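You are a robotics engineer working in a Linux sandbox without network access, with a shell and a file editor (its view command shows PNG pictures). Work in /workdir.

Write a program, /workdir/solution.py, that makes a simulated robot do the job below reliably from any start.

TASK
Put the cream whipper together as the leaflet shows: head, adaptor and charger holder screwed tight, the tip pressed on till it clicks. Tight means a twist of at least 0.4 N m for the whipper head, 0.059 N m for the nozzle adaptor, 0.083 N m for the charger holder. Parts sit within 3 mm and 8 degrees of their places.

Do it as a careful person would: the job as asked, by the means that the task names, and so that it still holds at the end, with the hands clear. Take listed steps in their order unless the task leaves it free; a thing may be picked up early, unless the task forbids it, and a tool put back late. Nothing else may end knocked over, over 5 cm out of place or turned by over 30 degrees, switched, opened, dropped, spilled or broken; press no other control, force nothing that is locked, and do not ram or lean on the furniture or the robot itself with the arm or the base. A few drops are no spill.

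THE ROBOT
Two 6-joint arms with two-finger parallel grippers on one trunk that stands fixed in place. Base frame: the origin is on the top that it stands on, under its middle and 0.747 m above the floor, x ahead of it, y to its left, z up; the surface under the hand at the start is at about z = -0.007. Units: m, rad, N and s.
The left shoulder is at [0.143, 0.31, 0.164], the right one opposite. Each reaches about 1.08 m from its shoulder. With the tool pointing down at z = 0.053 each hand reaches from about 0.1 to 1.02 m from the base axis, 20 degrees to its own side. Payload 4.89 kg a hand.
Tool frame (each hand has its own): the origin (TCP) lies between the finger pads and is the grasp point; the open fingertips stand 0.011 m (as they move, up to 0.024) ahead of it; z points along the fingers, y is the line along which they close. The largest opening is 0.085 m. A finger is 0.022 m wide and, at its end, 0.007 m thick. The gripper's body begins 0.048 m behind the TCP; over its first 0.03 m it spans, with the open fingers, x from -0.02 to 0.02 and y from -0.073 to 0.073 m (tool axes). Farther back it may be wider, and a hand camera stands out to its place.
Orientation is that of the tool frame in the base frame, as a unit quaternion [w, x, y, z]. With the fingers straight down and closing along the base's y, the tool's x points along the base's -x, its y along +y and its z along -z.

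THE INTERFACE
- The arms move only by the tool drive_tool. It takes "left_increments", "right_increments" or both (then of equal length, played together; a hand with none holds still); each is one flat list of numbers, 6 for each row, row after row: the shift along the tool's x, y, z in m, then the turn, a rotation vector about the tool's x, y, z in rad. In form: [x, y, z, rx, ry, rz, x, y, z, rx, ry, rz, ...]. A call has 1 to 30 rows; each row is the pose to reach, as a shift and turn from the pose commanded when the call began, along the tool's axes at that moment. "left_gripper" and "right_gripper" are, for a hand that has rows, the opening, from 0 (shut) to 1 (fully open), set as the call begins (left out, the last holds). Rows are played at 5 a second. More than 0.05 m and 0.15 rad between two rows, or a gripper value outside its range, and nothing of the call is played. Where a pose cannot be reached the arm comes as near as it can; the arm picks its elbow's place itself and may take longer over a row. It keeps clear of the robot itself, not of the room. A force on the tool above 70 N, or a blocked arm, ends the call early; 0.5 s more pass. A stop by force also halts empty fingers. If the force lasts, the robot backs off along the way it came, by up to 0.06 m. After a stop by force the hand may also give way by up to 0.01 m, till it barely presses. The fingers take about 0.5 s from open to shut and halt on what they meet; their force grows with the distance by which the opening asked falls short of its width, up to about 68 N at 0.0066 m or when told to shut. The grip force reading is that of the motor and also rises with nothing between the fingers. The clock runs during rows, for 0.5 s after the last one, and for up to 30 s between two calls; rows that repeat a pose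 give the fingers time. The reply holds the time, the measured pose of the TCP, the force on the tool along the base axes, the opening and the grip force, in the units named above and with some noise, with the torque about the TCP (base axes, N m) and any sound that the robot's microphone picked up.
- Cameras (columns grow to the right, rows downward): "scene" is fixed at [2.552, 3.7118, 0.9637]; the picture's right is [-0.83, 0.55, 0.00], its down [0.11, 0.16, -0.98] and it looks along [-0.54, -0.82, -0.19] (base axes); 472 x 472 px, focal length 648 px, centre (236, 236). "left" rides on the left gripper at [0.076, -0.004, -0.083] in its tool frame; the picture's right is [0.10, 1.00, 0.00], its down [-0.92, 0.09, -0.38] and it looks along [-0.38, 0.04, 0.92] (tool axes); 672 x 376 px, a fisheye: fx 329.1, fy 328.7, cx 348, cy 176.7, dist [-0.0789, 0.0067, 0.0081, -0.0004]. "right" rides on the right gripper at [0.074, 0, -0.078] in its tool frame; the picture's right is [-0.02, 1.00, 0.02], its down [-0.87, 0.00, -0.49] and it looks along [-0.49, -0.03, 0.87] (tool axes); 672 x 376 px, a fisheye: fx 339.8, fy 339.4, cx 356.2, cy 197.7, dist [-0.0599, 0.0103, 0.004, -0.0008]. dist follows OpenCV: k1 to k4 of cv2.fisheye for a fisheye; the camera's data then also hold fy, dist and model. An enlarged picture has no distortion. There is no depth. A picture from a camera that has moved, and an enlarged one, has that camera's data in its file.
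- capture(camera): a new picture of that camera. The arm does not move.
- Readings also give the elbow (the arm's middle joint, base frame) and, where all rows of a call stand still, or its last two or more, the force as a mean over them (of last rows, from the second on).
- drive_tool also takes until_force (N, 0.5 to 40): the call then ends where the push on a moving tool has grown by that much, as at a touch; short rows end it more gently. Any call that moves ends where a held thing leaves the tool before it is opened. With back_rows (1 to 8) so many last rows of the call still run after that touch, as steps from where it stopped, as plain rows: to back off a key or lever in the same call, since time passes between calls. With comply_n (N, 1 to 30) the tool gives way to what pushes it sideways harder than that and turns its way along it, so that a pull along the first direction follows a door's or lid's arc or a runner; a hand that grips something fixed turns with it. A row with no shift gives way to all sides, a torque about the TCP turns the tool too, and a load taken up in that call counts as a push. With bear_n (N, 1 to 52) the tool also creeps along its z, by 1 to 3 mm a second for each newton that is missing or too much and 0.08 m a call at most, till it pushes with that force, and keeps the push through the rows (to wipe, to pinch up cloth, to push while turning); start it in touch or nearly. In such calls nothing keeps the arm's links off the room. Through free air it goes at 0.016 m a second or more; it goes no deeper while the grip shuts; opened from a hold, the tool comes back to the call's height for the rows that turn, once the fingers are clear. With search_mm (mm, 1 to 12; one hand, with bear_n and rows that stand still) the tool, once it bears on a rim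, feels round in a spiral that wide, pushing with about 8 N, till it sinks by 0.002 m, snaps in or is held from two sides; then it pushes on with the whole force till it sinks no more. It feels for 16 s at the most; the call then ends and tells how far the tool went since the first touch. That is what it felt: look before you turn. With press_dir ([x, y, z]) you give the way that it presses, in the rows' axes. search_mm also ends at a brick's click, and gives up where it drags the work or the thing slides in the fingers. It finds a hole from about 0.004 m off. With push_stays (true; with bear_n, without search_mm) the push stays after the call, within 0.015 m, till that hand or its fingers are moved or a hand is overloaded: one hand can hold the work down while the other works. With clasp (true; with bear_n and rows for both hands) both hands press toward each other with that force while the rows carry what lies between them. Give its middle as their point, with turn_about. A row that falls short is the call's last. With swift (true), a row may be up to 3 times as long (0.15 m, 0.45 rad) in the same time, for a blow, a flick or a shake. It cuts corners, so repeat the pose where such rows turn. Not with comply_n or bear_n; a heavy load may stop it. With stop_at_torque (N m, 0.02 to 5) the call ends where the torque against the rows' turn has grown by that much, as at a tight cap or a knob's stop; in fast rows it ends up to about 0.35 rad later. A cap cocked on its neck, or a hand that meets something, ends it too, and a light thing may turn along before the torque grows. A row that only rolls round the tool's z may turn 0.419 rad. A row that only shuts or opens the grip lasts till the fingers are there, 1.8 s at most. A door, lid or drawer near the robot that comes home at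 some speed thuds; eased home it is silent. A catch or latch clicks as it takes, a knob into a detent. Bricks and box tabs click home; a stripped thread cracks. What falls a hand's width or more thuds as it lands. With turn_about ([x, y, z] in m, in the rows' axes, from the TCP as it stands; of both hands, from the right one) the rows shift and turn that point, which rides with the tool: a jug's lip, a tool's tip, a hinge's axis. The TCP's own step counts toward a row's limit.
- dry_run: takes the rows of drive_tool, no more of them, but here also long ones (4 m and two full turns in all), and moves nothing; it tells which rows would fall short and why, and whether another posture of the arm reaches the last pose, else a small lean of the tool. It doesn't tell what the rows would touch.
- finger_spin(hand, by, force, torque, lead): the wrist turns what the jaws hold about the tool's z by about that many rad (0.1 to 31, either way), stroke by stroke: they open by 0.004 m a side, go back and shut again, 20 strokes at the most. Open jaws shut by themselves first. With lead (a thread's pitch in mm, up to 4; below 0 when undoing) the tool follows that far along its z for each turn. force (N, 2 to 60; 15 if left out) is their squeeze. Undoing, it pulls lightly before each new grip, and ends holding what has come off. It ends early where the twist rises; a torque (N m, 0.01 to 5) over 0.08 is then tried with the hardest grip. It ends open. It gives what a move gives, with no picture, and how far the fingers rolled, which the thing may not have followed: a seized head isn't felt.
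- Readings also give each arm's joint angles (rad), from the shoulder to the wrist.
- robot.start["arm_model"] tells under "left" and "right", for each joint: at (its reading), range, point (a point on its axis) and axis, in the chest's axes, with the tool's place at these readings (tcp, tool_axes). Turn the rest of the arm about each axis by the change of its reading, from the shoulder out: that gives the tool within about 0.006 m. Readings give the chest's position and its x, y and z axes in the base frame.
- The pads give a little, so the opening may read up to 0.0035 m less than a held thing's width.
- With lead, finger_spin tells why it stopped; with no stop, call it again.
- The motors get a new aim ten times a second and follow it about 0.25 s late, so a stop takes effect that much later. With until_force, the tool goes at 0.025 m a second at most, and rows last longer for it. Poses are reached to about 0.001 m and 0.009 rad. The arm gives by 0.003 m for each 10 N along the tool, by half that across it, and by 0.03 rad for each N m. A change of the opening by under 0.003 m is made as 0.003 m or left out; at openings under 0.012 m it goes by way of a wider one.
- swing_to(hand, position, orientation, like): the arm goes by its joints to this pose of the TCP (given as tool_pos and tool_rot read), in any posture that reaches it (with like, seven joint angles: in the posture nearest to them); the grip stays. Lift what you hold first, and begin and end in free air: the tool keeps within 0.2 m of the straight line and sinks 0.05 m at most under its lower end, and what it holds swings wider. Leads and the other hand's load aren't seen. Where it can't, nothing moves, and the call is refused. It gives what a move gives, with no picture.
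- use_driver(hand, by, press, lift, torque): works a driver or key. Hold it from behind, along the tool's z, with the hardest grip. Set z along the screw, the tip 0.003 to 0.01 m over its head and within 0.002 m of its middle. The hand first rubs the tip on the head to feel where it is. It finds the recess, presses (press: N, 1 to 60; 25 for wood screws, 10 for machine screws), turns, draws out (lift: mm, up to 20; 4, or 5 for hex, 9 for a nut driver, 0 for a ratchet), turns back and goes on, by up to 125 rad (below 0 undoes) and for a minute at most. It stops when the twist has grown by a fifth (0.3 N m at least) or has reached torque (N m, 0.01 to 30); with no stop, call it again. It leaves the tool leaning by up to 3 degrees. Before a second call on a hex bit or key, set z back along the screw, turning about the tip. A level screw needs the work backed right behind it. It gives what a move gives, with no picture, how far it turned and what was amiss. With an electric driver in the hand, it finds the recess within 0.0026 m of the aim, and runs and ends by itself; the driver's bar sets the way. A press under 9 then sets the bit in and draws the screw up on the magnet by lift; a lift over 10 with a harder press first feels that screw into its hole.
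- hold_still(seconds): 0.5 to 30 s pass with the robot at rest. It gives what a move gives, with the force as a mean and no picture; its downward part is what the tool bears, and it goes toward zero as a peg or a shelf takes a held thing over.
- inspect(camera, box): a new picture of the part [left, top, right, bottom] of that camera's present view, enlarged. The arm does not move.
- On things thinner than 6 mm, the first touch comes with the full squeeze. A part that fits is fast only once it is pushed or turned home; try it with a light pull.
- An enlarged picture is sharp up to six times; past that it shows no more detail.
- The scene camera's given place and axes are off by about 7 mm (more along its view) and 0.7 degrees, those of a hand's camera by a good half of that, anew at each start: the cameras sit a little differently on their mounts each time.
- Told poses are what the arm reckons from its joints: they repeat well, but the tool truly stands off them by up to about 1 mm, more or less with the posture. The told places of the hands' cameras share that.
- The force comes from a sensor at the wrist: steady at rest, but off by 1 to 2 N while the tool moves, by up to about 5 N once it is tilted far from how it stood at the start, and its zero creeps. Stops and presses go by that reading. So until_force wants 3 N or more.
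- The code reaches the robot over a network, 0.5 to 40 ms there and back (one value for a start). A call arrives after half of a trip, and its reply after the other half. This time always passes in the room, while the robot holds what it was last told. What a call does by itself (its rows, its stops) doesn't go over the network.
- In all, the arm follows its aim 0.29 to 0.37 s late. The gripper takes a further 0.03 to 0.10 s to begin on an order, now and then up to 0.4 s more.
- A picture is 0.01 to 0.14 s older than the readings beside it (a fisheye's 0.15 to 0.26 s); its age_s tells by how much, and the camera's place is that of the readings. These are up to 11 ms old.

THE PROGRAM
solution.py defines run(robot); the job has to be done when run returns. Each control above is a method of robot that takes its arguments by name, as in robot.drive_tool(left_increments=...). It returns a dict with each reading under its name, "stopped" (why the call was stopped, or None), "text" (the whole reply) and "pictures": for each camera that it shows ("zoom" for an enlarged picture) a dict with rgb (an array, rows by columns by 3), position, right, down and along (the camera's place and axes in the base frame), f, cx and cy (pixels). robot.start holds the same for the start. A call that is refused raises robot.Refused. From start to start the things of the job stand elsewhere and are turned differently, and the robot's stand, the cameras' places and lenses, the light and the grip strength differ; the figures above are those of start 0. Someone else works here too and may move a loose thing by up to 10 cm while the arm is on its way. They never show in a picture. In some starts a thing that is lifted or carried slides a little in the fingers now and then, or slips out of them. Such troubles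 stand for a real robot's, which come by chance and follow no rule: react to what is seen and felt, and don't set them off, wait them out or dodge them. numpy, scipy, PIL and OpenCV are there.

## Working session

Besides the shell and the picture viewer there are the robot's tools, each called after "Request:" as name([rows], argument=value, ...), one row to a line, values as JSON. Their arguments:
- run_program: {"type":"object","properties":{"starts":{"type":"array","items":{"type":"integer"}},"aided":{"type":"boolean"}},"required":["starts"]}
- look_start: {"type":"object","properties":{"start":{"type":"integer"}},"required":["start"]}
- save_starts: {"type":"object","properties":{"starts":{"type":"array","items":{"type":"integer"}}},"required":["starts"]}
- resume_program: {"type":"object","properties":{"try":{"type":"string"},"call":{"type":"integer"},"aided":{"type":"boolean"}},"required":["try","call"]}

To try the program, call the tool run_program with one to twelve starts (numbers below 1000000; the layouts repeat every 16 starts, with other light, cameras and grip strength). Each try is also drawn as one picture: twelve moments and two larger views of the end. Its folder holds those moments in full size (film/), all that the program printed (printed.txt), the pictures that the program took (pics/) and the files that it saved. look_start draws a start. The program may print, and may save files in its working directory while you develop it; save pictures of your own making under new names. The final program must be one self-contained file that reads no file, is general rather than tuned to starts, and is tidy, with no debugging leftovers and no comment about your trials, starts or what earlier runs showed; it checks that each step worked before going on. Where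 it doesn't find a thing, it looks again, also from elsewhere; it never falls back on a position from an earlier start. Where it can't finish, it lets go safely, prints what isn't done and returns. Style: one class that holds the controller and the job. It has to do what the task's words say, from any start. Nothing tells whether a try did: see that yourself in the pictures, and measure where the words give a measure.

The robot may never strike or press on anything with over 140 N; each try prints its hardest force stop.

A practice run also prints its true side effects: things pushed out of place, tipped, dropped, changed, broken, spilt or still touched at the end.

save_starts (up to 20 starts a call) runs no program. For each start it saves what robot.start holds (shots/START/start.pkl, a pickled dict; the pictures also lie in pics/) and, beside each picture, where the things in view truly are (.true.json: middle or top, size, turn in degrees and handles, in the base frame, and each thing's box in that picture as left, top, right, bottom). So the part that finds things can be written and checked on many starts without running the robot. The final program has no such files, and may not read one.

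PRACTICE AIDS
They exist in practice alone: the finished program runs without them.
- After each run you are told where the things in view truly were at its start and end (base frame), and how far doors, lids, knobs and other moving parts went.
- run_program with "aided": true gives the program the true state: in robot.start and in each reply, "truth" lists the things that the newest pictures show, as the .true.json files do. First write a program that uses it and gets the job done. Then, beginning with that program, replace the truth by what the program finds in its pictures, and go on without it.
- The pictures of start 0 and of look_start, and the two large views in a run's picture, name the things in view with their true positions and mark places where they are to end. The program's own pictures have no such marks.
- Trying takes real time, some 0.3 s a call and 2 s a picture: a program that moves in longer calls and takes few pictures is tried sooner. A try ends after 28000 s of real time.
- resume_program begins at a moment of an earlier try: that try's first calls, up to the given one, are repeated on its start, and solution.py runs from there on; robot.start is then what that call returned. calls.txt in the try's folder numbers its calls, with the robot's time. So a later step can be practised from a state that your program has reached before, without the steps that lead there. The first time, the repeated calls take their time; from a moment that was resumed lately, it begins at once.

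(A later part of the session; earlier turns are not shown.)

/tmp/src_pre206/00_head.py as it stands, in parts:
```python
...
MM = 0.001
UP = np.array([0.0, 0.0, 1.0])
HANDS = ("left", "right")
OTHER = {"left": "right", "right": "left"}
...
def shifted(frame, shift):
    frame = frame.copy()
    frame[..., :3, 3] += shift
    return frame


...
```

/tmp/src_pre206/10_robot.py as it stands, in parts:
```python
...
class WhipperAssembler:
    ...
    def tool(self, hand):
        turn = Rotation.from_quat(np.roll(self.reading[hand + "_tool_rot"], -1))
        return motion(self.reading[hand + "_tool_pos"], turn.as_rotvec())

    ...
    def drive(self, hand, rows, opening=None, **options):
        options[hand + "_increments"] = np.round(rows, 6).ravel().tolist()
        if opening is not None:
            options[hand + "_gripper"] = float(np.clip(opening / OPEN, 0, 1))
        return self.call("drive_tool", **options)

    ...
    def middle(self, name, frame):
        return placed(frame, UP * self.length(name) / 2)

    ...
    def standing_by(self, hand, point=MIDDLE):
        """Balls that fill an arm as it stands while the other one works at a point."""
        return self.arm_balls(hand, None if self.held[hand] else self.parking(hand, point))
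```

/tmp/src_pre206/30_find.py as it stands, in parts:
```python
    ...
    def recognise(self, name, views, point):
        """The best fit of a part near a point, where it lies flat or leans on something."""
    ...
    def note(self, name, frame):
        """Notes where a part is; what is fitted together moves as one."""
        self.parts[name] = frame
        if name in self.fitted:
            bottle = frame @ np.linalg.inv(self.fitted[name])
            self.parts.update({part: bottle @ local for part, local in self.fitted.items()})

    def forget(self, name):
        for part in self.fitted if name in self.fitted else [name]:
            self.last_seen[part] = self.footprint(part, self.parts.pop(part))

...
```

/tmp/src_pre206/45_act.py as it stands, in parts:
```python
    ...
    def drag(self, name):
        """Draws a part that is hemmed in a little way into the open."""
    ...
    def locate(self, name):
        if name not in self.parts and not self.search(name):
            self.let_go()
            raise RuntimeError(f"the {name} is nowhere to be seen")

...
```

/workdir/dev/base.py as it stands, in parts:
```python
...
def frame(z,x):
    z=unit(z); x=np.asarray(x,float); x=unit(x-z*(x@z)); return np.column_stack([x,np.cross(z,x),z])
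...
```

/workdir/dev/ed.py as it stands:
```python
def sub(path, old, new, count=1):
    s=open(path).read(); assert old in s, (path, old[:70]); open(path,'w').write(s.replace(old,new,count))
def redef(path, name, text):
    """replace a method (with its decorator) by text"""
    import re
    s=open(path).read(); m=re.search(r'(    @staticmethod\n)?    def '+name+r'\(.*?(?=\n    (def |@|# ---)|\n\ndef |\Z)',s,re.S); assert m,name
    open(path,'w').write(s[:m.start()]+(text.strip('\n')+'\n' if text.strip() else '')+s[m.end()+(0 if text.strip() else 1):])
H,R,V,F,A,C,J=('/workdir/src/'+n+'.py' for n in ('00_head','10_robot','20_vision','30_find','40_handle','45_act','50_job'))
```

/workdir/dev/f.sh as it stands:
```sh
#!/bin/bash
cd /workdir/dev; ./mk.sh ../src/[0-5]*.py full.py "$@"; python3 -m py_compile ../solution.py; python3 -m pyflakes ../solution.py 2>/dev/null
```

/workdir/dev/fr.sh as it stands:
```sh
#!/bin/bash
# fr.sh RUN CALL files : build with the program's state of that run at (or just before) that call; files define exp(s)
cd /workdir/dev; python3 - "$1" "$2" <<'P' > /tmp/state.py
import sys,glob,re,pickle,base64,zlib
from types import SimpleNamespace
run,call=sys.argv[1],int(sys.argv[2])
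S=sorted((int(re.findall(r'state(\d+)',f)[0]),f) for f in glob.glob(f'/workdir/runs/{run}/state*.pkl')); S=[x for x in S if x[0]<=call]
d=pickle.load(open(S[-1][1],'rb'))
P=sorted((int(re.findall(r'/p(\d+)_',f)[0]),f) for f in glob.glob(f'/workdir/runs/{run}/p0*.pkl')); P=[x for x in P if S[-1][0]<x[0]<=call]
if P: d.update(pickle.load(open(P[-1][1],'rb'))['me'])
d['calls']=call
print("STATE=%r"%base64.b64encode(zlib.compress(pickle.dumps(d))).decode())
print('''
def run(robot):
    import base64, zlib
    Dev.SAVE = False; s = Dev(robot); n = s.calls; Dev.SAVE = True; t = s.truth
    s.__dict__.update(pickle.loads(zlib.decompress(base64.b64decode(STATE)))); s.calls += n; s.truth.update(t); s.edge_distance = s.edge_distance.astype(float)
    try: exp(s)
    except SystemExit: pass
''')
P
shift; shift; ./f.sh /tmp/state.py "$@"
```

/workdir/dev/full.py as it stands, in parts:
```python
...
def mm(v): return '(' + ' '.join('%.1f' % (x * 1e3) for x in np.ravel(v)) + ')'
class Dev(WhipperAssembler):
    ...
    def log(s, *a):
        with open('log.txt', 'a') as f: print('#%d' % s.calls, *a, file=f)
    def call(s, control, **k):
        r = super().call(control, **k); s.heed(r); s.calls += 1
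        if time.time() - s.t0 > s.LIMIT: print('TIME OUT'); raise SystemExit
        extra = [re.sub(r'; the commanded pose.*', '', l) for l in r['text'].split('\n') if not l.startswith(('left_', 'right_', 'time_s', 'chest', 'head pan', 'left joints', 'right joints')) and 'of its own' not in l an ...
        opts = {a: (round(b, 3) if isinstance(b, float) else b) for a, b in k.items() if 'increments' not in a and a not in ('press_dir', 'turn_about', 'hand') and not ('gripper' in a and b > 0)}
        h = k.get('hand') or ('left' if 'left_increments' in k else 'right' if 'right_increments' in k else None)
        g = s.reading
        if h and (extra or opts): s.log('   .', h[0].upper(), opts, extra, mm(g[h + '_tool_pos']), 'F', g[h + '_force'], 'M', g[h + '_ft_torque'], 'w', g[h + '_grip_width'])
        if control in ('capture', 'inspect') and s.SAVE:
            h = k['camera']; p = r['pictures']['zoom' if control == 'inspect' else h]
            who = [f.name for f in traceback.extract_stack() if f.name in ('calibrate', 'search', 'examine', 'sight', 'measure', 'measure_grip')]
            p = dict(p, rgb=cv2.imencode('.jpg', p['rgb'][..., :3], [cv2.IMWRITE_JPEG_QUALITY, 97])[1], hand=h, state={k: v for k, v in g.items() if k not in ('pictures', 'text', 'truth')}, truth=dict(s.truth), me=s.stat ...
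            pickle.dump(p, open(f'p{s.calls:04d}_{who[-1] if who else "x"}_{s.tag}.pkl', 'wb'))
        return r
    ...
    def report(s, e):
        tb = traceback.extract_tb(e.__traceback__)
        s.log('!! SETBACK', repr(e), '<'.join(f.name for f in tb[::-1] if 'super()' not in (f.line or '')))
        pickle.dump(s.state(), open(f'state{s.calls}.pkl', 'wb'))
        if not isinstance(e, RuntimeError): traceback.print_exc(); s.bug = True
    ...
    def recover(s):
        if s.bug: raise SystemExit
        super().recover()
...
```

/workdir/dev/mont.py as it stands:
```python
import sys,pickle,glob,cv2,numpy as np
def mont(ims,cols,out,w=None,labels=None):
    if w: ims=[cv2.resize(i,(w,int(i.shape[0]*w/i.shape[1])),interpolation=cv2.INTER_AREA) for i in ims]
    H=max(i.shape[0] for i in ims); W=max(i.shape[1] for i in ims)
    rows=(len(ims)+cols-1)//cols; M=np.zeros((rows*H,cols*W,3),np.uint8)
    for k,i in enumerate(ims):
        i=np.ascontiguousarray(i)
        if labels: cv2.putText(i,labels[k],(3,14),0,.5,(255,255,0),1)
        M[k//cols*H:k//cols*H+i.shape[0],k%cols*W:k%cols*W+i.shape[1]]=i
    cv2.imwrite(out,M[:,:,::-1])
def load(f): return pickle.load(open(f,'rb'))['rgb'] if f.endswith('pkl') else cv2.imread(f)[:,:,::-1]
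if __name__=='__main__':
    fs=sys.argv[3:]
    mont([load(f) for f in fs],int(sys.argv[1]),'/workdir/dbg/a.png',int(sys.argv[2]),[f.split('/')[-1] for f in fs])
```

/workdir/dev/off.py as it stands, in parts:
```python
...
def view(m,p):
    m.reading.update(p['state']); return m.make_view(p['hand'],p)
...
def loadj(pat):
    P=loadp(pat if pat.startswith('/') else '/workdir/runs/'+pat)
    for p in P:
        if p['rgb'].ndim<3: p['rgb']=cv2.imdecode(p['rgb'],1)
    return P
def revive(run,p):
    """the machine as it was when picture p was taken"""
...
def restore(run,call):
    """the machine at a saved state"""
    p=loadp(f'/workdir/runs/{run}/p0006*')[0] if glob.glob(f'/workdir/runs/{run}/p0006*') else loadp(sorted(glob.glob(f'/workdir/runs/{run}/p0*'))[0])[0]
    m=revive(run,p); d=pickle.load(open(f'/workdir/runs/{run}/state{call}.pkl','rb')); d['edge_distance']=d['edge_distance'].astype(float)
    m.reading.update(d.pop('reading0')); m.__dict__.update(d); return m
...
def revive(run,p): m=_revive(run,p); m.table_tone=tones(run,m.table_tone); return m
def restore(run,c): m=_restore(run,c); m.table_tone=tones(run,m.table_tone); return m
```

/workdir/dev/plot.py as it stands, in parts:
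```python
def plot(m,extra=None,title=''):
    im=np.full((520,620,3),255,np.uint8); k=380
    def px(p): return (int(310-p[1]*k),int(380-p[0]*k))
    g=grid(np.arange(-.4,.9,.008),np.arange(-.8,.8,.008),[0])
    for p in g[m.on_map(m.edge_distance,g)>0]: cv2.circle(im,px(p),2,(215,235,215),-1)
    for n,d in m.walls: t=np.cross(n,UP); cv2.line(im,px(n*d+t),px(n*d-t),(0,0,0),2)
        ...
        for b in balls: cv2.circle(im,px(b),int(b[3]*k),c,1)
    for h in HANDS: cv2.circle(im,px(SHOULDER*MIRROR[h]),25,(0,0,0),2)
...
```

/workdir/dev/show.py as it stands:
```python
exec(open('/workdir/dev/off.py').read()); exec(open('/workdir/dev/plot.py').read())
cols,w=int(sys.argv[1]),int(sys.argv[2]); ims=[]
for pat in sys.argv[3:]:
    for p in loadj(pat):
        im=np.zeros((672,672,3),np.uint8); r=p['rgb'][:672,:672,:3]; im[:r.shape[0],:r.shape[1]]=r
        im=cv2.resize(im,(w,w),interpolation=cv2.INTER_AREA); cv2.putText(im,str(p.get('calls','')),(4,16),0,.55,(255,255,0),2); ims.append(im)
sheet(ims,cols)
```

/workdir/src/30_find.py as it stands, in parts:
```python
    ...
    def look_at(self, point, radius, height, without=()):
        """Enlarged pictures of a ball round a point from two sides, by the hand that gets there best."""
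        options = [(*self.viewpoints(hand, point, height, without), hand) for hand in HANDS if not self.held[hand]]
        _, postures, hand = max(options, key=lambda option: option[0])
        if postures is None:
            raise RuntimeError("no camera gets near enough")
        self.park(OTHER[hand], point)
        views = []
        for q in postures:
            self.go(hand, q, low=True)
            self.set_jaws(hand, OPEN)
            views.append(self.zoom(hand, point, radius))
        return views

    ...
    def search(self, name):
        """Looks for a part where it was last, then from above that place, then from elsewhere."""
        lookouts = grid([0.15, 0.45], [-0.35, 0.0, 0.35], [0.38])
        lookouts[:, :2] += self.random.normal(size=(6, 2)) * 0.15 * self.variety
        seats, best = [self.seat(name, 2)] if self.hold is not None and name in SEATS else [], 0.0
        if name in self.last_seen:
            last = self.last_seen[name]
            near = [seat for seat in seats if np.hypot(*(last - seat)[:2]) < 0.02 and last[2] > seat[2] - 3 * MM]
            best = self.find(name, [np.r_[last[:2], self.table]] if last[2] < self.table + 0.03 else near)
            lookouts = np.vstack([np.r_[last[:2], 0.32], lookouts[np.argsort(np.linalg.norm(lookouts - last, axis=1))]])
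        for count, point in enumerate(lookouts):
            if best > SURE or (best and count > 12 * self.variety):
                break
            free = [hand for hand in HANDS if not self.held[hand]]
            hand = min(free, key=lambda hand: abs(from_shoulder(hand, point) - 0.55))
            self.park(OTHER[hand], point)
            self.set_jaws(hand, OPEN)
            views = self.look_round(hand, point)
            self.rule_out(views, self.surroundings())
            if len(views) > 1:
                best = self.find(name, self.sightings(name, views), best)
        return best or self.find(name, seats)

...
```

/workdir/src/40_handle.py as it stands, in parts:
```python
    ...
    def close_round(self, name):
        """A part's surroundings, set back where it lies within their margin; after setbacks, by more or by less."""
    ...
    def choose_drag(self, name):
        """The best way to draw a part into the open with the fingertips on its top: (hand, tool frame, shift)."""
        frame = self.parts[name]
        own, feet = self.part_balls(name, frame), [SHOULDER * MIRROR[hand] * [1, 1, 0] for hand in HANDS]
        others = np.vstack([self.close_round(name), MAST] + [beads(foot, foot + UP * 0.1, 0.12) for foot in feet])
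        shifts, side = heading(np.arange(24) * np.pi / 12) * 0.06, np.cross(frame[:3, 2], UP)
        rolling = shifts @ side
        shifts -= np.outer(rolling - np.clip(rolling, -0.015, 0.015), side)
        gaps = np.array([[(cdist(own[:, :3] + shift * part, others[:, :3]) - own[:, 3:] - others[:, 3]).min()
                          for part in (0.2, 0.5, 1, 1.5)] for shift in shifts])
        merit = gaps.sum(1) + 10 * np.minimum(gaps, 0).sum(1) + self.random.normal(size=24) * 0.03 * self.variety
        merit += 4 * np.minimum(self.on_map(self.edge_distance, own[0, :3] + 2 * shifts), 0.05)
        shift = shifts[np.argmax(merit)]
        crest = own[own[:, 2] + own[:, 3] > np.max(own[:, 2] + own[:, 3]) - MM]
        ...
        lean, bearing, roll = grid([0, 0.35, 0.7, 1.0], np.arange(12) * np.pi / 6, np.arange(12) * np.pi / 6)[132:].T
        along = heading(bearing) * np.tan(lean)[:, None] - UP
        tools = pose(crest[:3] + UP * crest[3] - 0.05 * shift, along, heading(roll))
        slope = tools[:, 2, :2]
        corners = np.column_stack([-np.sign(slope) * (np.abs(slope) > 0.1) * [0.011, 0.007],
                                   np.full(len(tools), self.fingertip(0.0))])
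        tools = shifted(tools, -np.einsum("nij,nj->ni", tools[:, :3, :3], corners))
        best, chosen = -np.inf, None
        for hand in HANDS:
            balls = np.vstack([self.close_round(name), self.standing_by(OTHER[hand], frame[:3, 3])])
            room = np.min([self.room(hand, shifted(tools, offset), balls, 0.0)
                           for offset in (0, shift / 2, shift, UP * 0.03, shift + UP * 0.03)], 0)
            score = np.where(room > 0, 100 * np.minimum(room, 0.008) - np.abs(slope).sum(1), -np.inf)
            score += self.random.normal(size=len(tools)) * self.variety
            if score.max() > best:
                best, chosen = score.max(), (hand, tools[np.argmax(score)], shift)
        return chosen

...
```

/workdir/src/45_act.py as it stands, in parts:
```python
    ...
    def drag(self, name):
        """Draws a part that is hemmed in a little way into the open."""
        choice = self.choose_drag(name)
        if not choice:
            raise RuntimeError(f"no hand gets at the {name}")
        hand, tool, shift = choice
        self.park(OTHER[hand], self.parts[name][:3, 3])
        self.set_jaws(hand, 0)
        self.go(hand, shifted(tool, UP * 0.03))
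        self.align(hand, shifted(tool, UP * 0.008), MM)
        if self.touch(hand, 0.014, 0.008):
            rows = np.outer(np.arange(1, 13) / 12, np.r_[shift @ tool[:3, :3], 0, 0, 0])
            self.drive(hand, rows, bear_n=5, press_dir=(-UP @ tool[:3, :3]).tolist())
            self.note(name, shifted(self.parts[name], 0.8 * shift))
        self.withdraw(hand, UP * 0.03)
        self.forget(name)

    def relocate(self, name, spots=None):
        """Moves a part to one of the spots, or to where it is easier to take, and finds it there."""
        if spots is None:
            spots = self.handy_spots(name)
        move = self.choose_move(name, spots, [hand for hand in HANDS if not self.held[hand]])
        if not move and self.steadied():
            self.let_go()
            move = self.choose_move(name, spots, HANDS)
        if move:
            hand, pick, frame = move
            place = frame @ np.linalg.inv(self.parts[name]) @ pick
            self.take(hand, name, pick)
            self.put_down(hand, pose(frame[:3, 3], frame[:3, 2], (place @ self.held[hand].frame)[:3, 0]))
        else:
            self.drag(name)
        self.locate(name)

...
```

View /workdir/runs/090_start206/film.png

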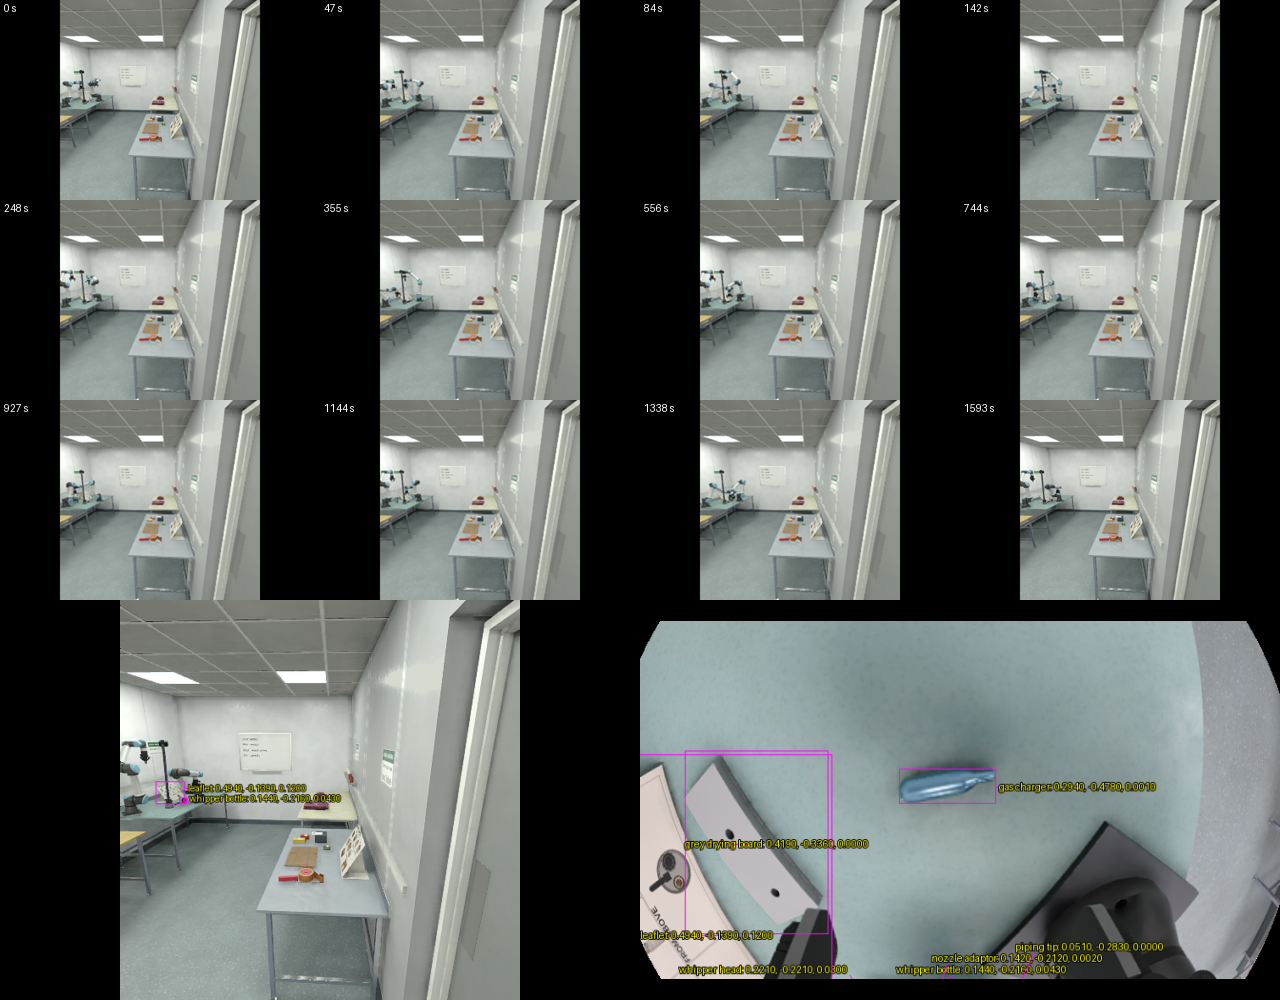

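```bash
cd /workdir/dev; cat > a2.py <<'E'
exec(open('ed.py').read())
sub('full.py',"""'left joints', 'right joints'))""","""'left joints', 'right joints', 'stops so far'))""")
sub(C,'''            rows = np.outer(np.arange(1, 13) / 12, np.r_[shift @ tool[:3, :3], 0, 0, 0])
            self.drive(hand, rows, bear_n=5, press_dir=(-UP @ tool[:3, :3]).tolist())
            self.note(name, shifted(self.parts[name], 0.8 * shift))
''','''            way = np.outer(np.linspace(0, 1, 13), shift) - UP * 2 * MM
            self.drive(hand, np.hstack([way @ tool[:3, :3], 0 * way]), until_force=20)
            self.note(name, shifted(self.parts[name], 0.55 * shift))
''')
sub(A,'''np.pi / 12) * 0.06, np.cross''','''np.pi / 12) * 0.04, np.cross''')
sub(A,'''        for hand in HANDS:
            balls = np.vstack([self.close_round(name), self.standing_by(OTHER[hand], frame[:3, 3])])
            room = np.min''','''        for hand in self.free_hands():
            balls = np.vstack([self.close_round(name), self.standing_by(OTHER[hand], frame[:3, 3])])
            room = np.min''')
sub(R,'''    @staticmethod
    def roll_left''','''    def free_hands(self):
        return [hand for hand in HANDS if not self.held[hand]]

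    @staticmethod
    def roll_left''')
sub(C,'''[hand for hand in HANDS if not self.held[hand]])''','''self.free_hands())''')
sub(F,'''hand) for hand in HANDS if not self.held[hand]]''','''hand) for hand in self.free_hands()]''')
sub(F,'''            free = [hand for hand in HANDS if not self.held[hand]]
            hand = min(free, key''','''            hand = min(self.free_hands(), key''')
E
python3 a2.py; cat > d1.py <<'E'
def exp(s):
    for n, v in (('piston', 0), ('adaptor', 0), ('tip', 0), ('holder', 0), ('piston', .5), ('adaptor', .5), ('tip', .5), ('charger', .5), ('piston', .5), ('adaptor', .5), ('tip', .5)):
        try:
            s.variety = 0; s.forget(n); s.locate(n); a = s.middle(n, s.parts[n]); s.variety = v; s.drag(n); s.variety = 0; s.locate(n); s.log('MOVED', n, mm(s.middle(n, s.parts[n]) - a), s.parts[n][:3, 2].round(2))
        except RuntimeError as e: s.report(e); s.recover()
E
./fr.sh 089_start206 566 d1.py
```

```text
(no output)
```

Request:
resume_program(try="089_start206", call=566)

```text
start 206: the program ran to its end; ended at 1747 s after 282 calls; force stops 0; side effects: none; picture: runs/091_start206/film.png
truly, at the start (base frame, m): whipper bottle middle [0.216, -0.394, 0.06], turned 61.0 degrees; head gasket middle [0.29, -0.233, -0.003], turned 30.0 degrees; valve piston middle [0.305, -0.288, 0.004], turned 162.0 degrees; gas charger middle [0.282, -0.469, 0.001], turned -48.0 degrees; whipper head middle [0.22, -0.007, 0.014], turned -84.0 degrees; nozzle adaptor middle [0.141, -0.208, 0.002], turned -158.0 degrees; charger holder middle [0.112, -0.109, 0.005], turned 123.0 degrees; piping tip middle [0.052, -0.285, 0.0], turned 5.0 degrees; leaflet middle [0.494, -0.139, 0.12], turned -49.0 degrees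; grey drying board middle [0.419, -0.336, 0.0], turned -29.0 degrees
truly, at the end (base frame, m): whipper bottle middle [0.284, 0.131, 0.06], turned 168.0 degrees; valve piston middle [0.319, -0.172, -0.002], turned -125.0 degrees; gas charger middle [0.272, -0.455, 0.001], turned 132.0 degrees; whipper head middle [0.291, 0.119, 0.136], turned -150.0 degrees; nozzle adaptor middle [0.196, -0.232, 0.002], turned -68.0 degrees; charger holder middle [0.089, -0.134, 0.006], turned -148.0 degrees; piping tip middle [0.065, -0.308, 0.0], turned -89.0 degrees; grey drying board middle [0.419, -0.336, 0.0], turned -29.0 degrees; leaflet middle [0.494, -0.139, 0.12], turned -49.0 degrees
```

```bash
cd /workdir; grep "DRAG\|MOVED\|until_force': 20\|SETBACK\|heard" runs/091_start206/log.txt | cut -c1-230
```

```text
#575 DRAG right piston at (395.2 -183.7 -2.1) axis [-0.82  0.58  0.  ] by (-35.4 6.6 0.0) z [ 0. -0. -1.] y [-0.87  0.5  -0.  ]
#581    . R {'until_force': 20} [] (359.6 -175.7 28.0) F [2.4, -1.2, 3.9] M [-0.08, 0.13, 0.0] w 0.0
#589 MOVED piston (-33.4 7.8 0.1) [-0.81  0.58 -0.01]
#598 DRAG left adaptor at (141.5 -209.4 2.1) axis [0.93 0.38 0.  ] by (39.9 0.1 0.0) z [ 0. -0. -1.] y [ 0. -1.  0.]
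#603    . L {'until_force': 20} [] (187.4 -206.2 36.0) F [-0.2, 0.2, 4.2] M [-0.03, 0.04, 0.02] w 0.0
#611 MOVED adaptor (38.4 2.6 0.0) [0.93 0.38 0.  ]
#621 DRAG right tip at (53.0 -285.8 0.4) axis [-1.   -0.09  0.02] by (34.8 18.3 0.0) z [-0.   -0.64 -0.76] y [ 1. -0. -0.]
#628    . R {'until_force': 20} ['stopped in row 5 (right hand): the force on the tool changed by as much as was asked'] (64.2 -273.6 32.6) F [-0.1, -0.5, -1.2] M [-0.17, -0.05, -0.01] w 0.0
#636 MOVED tip (2.8 0.5 0.1) [-1.  -0.1  0. ]
#643 DRAG left holder at (87.6 -124.3 5.2) axis [ 0.53 -0.85  0.  ] by (-7.9 -15.6 0.0) z [ 0. -0. -1.] y [ 0. -1.  0.]
#651    . L {'until_force': 20} [] (88.2 -150.5 42.7) F [0.3, 1.6, 5.7] M [0.0, 0.0, 0.04] w 0.0
#664 MOVED holder (3.0 -10.7 0.0) [ 0.54 -0.84  0.  ]
#673 DRAG right piston at (364.0 -176.4 -2.1) axis [-0.81  0.58  0.  ] by (-35.2 6.7 0.0) z [ 0.34  0.   -0.94] y [0.83 0.48 0.3 ]
#680    . R {'until_force': 20} [] (330.8 -173.8 28.4) F [3.3, -0.1, 4.7] M [0.07, 0.12, -0.04] w 0.0
#688 MOVED piston (-36.3 7.5 0.0) [-0.82  0.58  0.  ]
#695 DRAG left adaptor at (178.6 -206.4 2.1) axis [0.93 0.38 0.  ] by (39.9 0.1 0.0) z [-0.3   0.17 -0.94] y [-0.95  0.    0.3 ]
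#703    . L {'until_force': 20} [] (225.5 -196.3 36.4) F [0.7, 0.4, 5.3] M [-0.1, 0.15, 0.08] w 0.0
#711 MOVED adaptor (41.6 -0.2 0.0) [0.93 0.38 0.  ]
#721 DRAG left tip at (56.8 -285.7 0.6) axis [-0.99 -0.1  -0.02] by (29.3 18.0 0.0) z [-0.32 -0.56 -0.76] y [ 0.92 -0.   -0.39]
#727    . L {'until_force': 20} [] (94.9 -263.6 31.9) F [-0.4, 1.9, -0.8] M [-0.25, -0.08, 0.12] w 0.0
#767 MOVED tip (9.5 -23.4 -0.1) [-1.   -0.09  0.  ]
#778 DRAG left charger at (283.2 -470.2 1.2) axis [ 0.75  0.67 -0.01] by (19.3 -2.9 0.0) z [-0.17 -0.3  -0.94] y [-0.49  0.85 -0.18]
#785    . L {'until_force': 20} [] (306.1 -470.3 33.8) F [-0.6, 1.0, -0.4] M [-0.16, -0.12, 0.06] w 0.0
#793 MOVED charger (-9.2 14.8 -0.2) [0.75 0.67 0.  ]
#801 DRAG right piston at (329.6 -169.3 -2.1) axis [-0.82  0.58  0.  ] by (-14.2 -8.3 0.0) z [ 0. -0. -1.] y [-1.  0. -0.]
#807    . R {'until_force': 20} [] (314.0 -174.6 27.8) F [2.3, -1.2, 4.9] M [-0.06, -0.01, -0.02] w 0.0
#815 MOVED piston (-11.6 -2.5 0.0) [-0.82  0.58  0.  ]
#822 DRAG left adaptor at (218.8 -206.0 2.1) axis [0.92 0.38 0.  ] by (-23.6 -25.9 0.0) z [-0.32  0.56 -0.76] y [-0.46 -0.8  -0.39]
#829    . L {'until_force': 20} [] (190.2 -240.2 36.3) F [2.5, 0.4, 4.0] M [0.06, 0.24, 0.26] w 0.0
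#837 MOVED adaptor (-22.2 -26.7 0.0) [0.93 0.38 0.  ]
#847 !! SETBACK RuntimeError('no hand gets at the tip') drag<exp
```

```bash
cd /workdir; for r in 189 201; do echo == $r; grep -n -m2 -B3 "stops so far: 1" runs/089_start$r/log.txt | cut -c1-330; grep -n -m1 -B2 "stops so far: 2" runs/089_start$r/log.txt | cut -c1-330;  grep -h "WORKED\|TWIST holder\|HOME holder\|SETBACK" runs/089_start$r/log.txt | cut -c1-330; done
```

```text
== 189
33-#175 foot gasket (-0.2 0.2 -0.6)
34-#175 foot gasket (-0.2 0.2 -0.6)
35-#181    . R {'until_force': 4} ['stopped in row 6 (right hand): the force on the tool changed by as much as was asked'] (240.8 -70.9 153.3) F [0.2, -0.1, 0.3] M [0.01, 0.03, 0.03] w 0.0312
36:#182    . R {'bear_n': 32} ['stops so far: 1, the hardest at 70 N', 'stopped in row 3 (right hand): the force on the tool passed its limit at 70 N (the readings are from after the stop)'] (241.2 -70.7 149.2) F [0.2, 0.1, 1.0] M [0.02, 0.0, 0.02] w 0.0312
37:#183    . R {'bear_n': 50} ['stops so far: 1, the hardest at 70 N'] (242.0 -69.9 148.4) F [-5.2, -8.0, 50.5] M [-0.14, 0.51, 0.24] w 0.0328
#498 TWIST holder 0.21 [0.01, 0.07, 0.12, 0.15, 0.22, 0.29]
#528 WORKED 12 grip 51.8 [0.03, 0.46, 0.16, 0.97, 0.02, 0.02, 0.05, 0.02, 0.01, 0.03, 0.01, 0.02] [0.03, 0.46, 0.16, 0.97, 0.02, 0.02, 0.05, 0.02, 0.01, 0.03, 0.01, 0.02]
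#554 TWIST holder 0.39 [0.02, 0.1, 0.36, -0.01, 0.41, 0.64]
#559 HOME holder (-0.3) 
== 201
143-#513    . R {'right_gripper': 0.0} [] (189.9 37.0 208.4) F [-1.0, 1.9, 2.2] M [0.21, 0.01, -0.01] w 0.0244
144-#514    . R {'until_force': 6} ['stopped in row 4 (right hand): the force on the tool changed by as much as was asked'] (190.2 36.6 208.2) F [-0.8, 0.4, 1.1] M [0.01, -0.01, 0.01] w 0.0244
145-#517    . R {'right_gripper': 0.0} [] (190.1 36.7 208.4) F [-0.6, 0.4, 1.6] M [0.05, -0.03, -0.01] w 0.0244
146:#518    . R {'by': 30, 'force': 25, 'torque': 0.25, 'lead': np.float64(2.014)} ['stops so far: 1, the hardest at 70 N', 'stopped: the force on the tool passed its limit at 70 N (the readings are from after the stop)', 'fingers rolled: 8.552', 'strokes: 3'] (189.1 38.7 204.5) F [-3.6, -3.7, 13.6] M [-0.36, 0.67, 0.0] w 0.0244
145-#517    . R {'right_gripper': 0.0} [] (190.1 36.7 208.4) F [-0.6, 0.4, 1.6] M [0.05, -0.03, -0.01] w 0.0244
146-#518    . R {'by': 30, 'force': 25, 'torque': 0.25, 'lead': np.float64(2.014)} ['stops so far: 1, the hardest at 70 N', 'stopped: the force on the tool passed its limit at 70 N (the readings are from after the stop)', 'fingers rolled: 8.552', 'strokes: 3'] (189.1 38.7 204.5) F [-3.6, -3.7, 13.6] M [-0.36, 0.67, 0.0] w 0.0244
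147:#520    . R {'right_gripper': 0.0} ['stops so far: 2, the hardest at 70 N'] (188.8 39.0 204.4) F [-2.1, 1.6, 0.7] M [0.02, 0.03, 0.02] w 0.0244
#452 TWIST holder 0.25 [0.0, 0.06, 0.08, 0.11, 0.15, 0.18, 0.25, 0.67]
#506 WORKED 23 grip 64.3 [0.01, 0.49, 0.9, 0.55, 1.21, 0.57, 0.68, 0.99, 1.12, 0.77, 0.63, 0.6, 1.03, 0.5] [0.77, 0.63, 0.6, 1.03, 0.5, 0.53, 1.04, -0.02, 0.0, 0.01, 0.0, 0.0, 0.01, 0.0]
#547 TWIST holder 0.02 [0.01, 0.01, 0.03, 0.04, 0.02, -0.02, -0.01, -0.01, -0.01, 0.01, 0.01, 0.01, 0.0, 0.01, 0.01, 0.0, 0.01, 0.01, 0.01, 0.01, 0.01, 0.0, 0.01, 0.0, 0.01, 0.01]
#552 HOME holder (1.5) 
#552 !! SETBACK RuntimeError('the holder is not tight') screw<fasten<add<persist
#579 TWIST holder 0.22 [-0.01, 0.21, 0.42]
#584 HOME holder (-0.4) 
```

```bash
cd /workdir; grep -B7 -A9 "SETBACK" runs/089_start192/log.txt | cut -c1-300
```

```text
#364 measure head [0.41, 0.4, 0.41] (0.4 -0.3 0.0) 
#364 TAKE left piston lean 15 to axis 15
#369 sight left piston [0.49] (-0.3 -0.3 0.0) 
#372    . L {'until_force': 6} [] (93.4 225.2 32.5) F [-1.6, 0.5, 0.3] M [-0.1, -0.23, -0.05] w 0.0232
#373    . L {'left_gripper': 0.0} [] (93.4 225.2 32.5) F [-1.7, 0.2, 0.2] M [-0.06, -0.25, -0.05] w 0.0116
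#376 grip piston [0.29, 0.29] (0.7 -0.0 -0.6) 0.3deg 
#377    . L {} ['stopped in row 3 (left hand): the held thing left the tool'] (136.1 158.2 133.5) F [-1.4, 0.1, -0.1] M [-0.04, -0.2, -0.05] w 0.0
#377 !! SETBACK RuntimeError('the left arm did not get through') follow<travel<go<set_on<bring<add<persist
#401 examine piston (116.1 169.7 -6.7) x25 [0.1, 0.13, 0.33, 0.33, 0.19, 0.38]  
#401 RELOCATE piston
#408    . L {'left_gripper': 0.0} [] (369.5 373.1 626.6) F [-0.1, 0.3, -0.4] M [-0.05, -0.03, 0.02] w 0.0
#412    . L {'until_force': 4} ['stopped in row 8 (left hand): the force on the tool changed by as much as was asked'] (115.4 167.3 30.2) F [1.6, 0.1, 2.0] M [-0.03, 0.09, 0.02] w 0.0
#413    . L {'bear_n': 5} [] (63.6 197.0 26.3) F [1.5, -0.2, 2.5] M [0.02, 0.06, 0.02] w 0.0
#421 examine piston (76.6 193.7 -6.7) x0 [0.03, 0.04, 0.03, 0.02, 0.02, 0.04]  
#449 examine piston (115.7 169.5 -6.7) x23 [0.06, 0.08, 0.24, 0.24, 0.14, 0.32]  
#449 RELOCATE piston
#450    . R {'right_gripper': 0.0} [] (115.3 169.9 158.0) F [-0.1, -0.6, -0.2] M [0.07, 0.01, -0.01] w 0.0
--
#548 examine piston (116.8 177.5 -6.7) x33 [0.05, 0.08, 0.45, 0.44, 0.23, 0.45]  
#548 RELOCATE piston
#549    . R {'right_gripper': 0.0} [] (116.8 176.9 158.9) F [-0.1, -0.7, 0.3] M [0.06, 0.01, 0.04] w 0.0
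#553    . R {'until_force': 4} ['stopped in row 9 (right hand): the force on the tool changed by as much as was asked'] (114.0 176.4 30.5) F [0.2, -0.8, 1.5] M [0.07, 0.03, 0.0] w 0.0
#554    . R {'bear_n': 5} [] (62.6 205.9 19.7) F [1.7, -3.6, 5.0] M [0.02, 0.13, 0.0] w 0.0
#567 examine piston (74.6 201.5 -6.7) x0 [0.02, 0.01, 0.04, 0.02, 0.02, 0.04]  
#596 examine piston (116.4 180.3 -6.7) x25 [0.11, 0.17, 0.34, 0.2, 0.34, 0.4]  
#596 !! SETBACK RuntimeError('no grip takes the piston to its seat') bring<add<persist
#597 RELOCATE piston
#599    . R {'right_gripper': 0.0} [] (217.8 -147.8 626.3) F [0.8, -0.6, -0.5] M [0.06, 0.14, 0.03] w 0.0
#603    . R {'until_force': 4} ['stopped in row 9 (right hand): the force on the tool changed by as much as was asked'] (111.6 177.4 26.9) F [0.2, 0.1, 1.8] M [-0.03, 0.0, 0.06] w 0.0
#604    . R {'bear_n': 5} [] (59.4 207.1 19.7) F [2.7, -2.2, 4.7] M [0.07, 0.02, -0.03] w 0.0
#617 examine piston (73.0 204.1 -6.7) x0 [0.01, 0.01, 0.02, 0.02, 0.01, 0.02]  
#649 examine piston (121.1 188.2 -6.7) x24 [0.09, 0.08, 0.33, 0.19, 0.33, 0.37]  
#649 RELOCATE piston
#649 TAKE right piston lean 0 to axis 90
#654 sight right piston [0.34] (-0.1 -0.2 0.0) 
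--
#727 HOME piston (-0.5) 
#727 ===== add piston True sim 1549s real 2217s
#734 measure head [0.39, 0.39, 0.39] (-0.1 -0.3 0.0) 
#734 TAKE left adaptor lean 0 to axis 90
#739 sight left adaptor [0.4] (-0.1 -0.1 0.0) 
#742    . L {'until_force': 6} [] (353.4 115.2 18.9) F [-0.1, 1.5, 0.5] M [-0.24, -0.02, -0.01] w 0.0312
#743    . L {'left_gripper': 0.0} [] (353.4 115.2 18.9) F [-0.1, 1.2, 0.5] M [-0.2, 0.0, -0.01] w 0.0
#744 !! SETBACK RuntimeError('the adaptor is not between the fingers') grasp<take<bring<add<persist
#753 examine adaptor (350.5 116.4 -6.7) x0 [0.01, 0.0, 0.01, 0.0, 0.0, 0.01]  
#776 examine adaptor (272.1 52.9 -6.7) x27 [0.07, 0.06, 0.38, 0.34, 0.1, 0.39]  
#776 RELOCATE adaptor
#776 TAKE left adaptor lean 30 to axis 120
#781 sight left adaptor [0.4] (-0.1 0.2 0.0) 
#784    . L {'until_force': 6} [] (263.5 66.8 21.6) F [0.3, 2.0, -2.3] M [-0.4, -0.04, -0.09] w 0.0308
#785    . L {'left_gripper': 0.0} [] (263.5 66.8 21.6) F [0.5, 1.9, -2.0] M [-0.38, 0.0, -0.08] w 0.0192
#788 grip adaptor [0.42, 0.42] (0.4 0.1 -0.0) 2.0deg 
#791 grip adaptor [0.39, 0.4] (0.0 -0.1 0.1) 0.2deg 
```

```bash
cd /workdir; awk -F'[# ]' '$2>=400 && $2<=690' runs/089_start192/log.txt | grep -v "_gripper\|x0 " | sed "s/'stopped in row . (.* hand): the force on the tool changed by as much as was asked'/touch/" | cut -c1-200; cd dev; python3 show.py 4 330 '089_start192/p0401*' '089_start192/p0397*' '089_start192/p0449*' '089_start192/p0548*' '089_start192/p0596*' '089_start192/p0649*' '089_start192/p038[2-7]*'; cat > a1.py <<'E'
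exec(open('off.py').read()); exec(open('plot.py').read())
m=restore('089_start192',596)
for c in (401,449,548,596):
    fs=[f for f in sorted(glob.glob('/workdir/runs/089_start192/p0*')) if int(f.split('/p')[-1][:4])<=c][-2:]
    P=[loadj(f)[0] for f in fs]; k=revive('089_start192',P[-1]); V=[view(k,p) for p in P]; f=k.recognise('piston',V,np.array([.116,.173,k.table])); print(c,k.middle('piston',f.frame),f.frame[:3,2],f.quality)
print(m.site,m.helper,m.scale)
from PIL import Image
Image.fromarray(plot(m)).save('/workdir/dbg/b.png')
E
python3 a1.py
```

```text
#401 examine piston (116.1 169.7 -6.7) x25 [0.1, 0.13, 0.33, 0.33, 0.19, 0.38]  
#401 RELOCATE piston
#412    . L {'until_force': 4} [touch] (115.4 167.3 30.2) F [1.6, 0.1, 2.0] M [-0.03, 0.09, 0.02] w 0.0
#413    . L {'bear_n': 5} [] (63.6 197.0 26.3) F [1.5, -0.2, 2.5] M [0.02, 0.06, 0.02] w 0.0
#449 examine piston (115.7 169.5 -6.7) x23 [0.06, 0.08, 0.24, 0.24, 0.14, 0.32]  
#449 RELOCATE piston
#453    . R {'until_force': 4} [touch] (115.7 168.1 28.7) F [-1.0, -0.3, 2.3] M [0.02, -0.1, 0.0] w 0.0
#454    . R {'bear_n': 5} [] (64.7 198.2 19.5) F [3.0, -3.0, 5.2] M [0.14, -0.03, -0.07] w 0.0
#498 examine piston (116.0 175.1 -6.7) x24 [0.1, 0.15, 0.33, 0.33, 0.14, 0.35]  
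#498 RELOCATE piston
#502    . L {'until_force': 4} [touch] (114.8 174.0 30.8) F [0.0, 0.6, 3.2] M [-0.17, -0.1, 0.07] w 0.0
#503    . L {'bear_n': 5} [] (63.0 204.5 26.7) F [0.9, 0.2, 1.9] M [-0.13, 0.01, 0.04] w 0.0
#548 examine piston (116.8 177.5 -6.7) x33 [0.05, 0.08, 0.45, 0.44, 0.23, 0.45]  
#548 RELOCATE piston
#553    . R {'until_force': 4} [touch] (114.0 176.4 30.5) F [0.2, -0.8, 1.5] M [0.07, 0.03, 0.0] w 0.0
#554    . R {'bear_n': 5} [] (62.6 205.9 19.7) F [1.7, -3.6, 5.0] M [0.02, 0.13, 0.0] w 0.0
#596 examine piston (116.4 180.3 -6.7) x25 [0.11, 0.17, 0.34, 0.2, 0.34, 0.4]  
#596 !! SETBACK RuntimeError('no grip takes the piston to its seat') bring<add<persist
#597 RELOCATE piston
#603    . R {'until_force': 4} [touch] (111.6 177.4 26.9) F [0.2, 0.1, 1.8] M [-0.03, 0.0, 0.06] w 0.0
#604    . R {'bear_n': 5} [] (59.4 207.1 19.7) F [2.7, -2.2, 4.7] M [0.07, 0.02, -0.03] w 0.0
#649 examine piston (121.1 188.2 -6.7) x24 [0.09, 0.08, 0.33, 0.19, 0.33, 0.37]  
#649 RELOCATE piston
#649 TAKE right piston lean 0 to axis 90
#654 sight right piston [0.34] (-0.1 -0.2 0.0) 
#657    . R {'until_force': 6} [] (115.2 192.4 19.8) F [0.3, -0.3, 0.3] M [0.01, 0.07, 0.04] w 0.034
#661 grip piston [0.59, 0.58] (-0.1 -0.2 0.1) 0.7deg 
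#664 grip piston [0.6, 0.59] (-0.1 -0.0 0.1) 0.3deg 
#666    . R {'until_force': 4} [touch] (410.4 180.2 19.8) F [0.9, -0.5, 1.6] M [0.06, 0.13, 0.04] w 0.0216
#677 examine piston (415.1 175.2 -6.7) x31 [0.06, 0.07, 0.42, 0.2, 0.12, 0.46]  
#686 sight right head [0.45] (0.4 0.0 0.0) 
401 [ 0.1184  0.1693 -0.001 ] [0.9777 0.21   0.    ] 0.28016667257638855
449 [ 0.1184  0.1706 -0.001 ] [0.9644 0.2643 0.    ] 0.2529929838290313
548 [ 0.1161  0.1775 -0.0009] [ 0.9383  0.3457 -0.0052] 0.4758855050186762
596 [ 0.1142  0.1804 -0.001 ] [0.9445 0.3286 0.    ] 0.2583252013577878
[ 0.24    0.     -0.0067] right 1.0068248254359713
```

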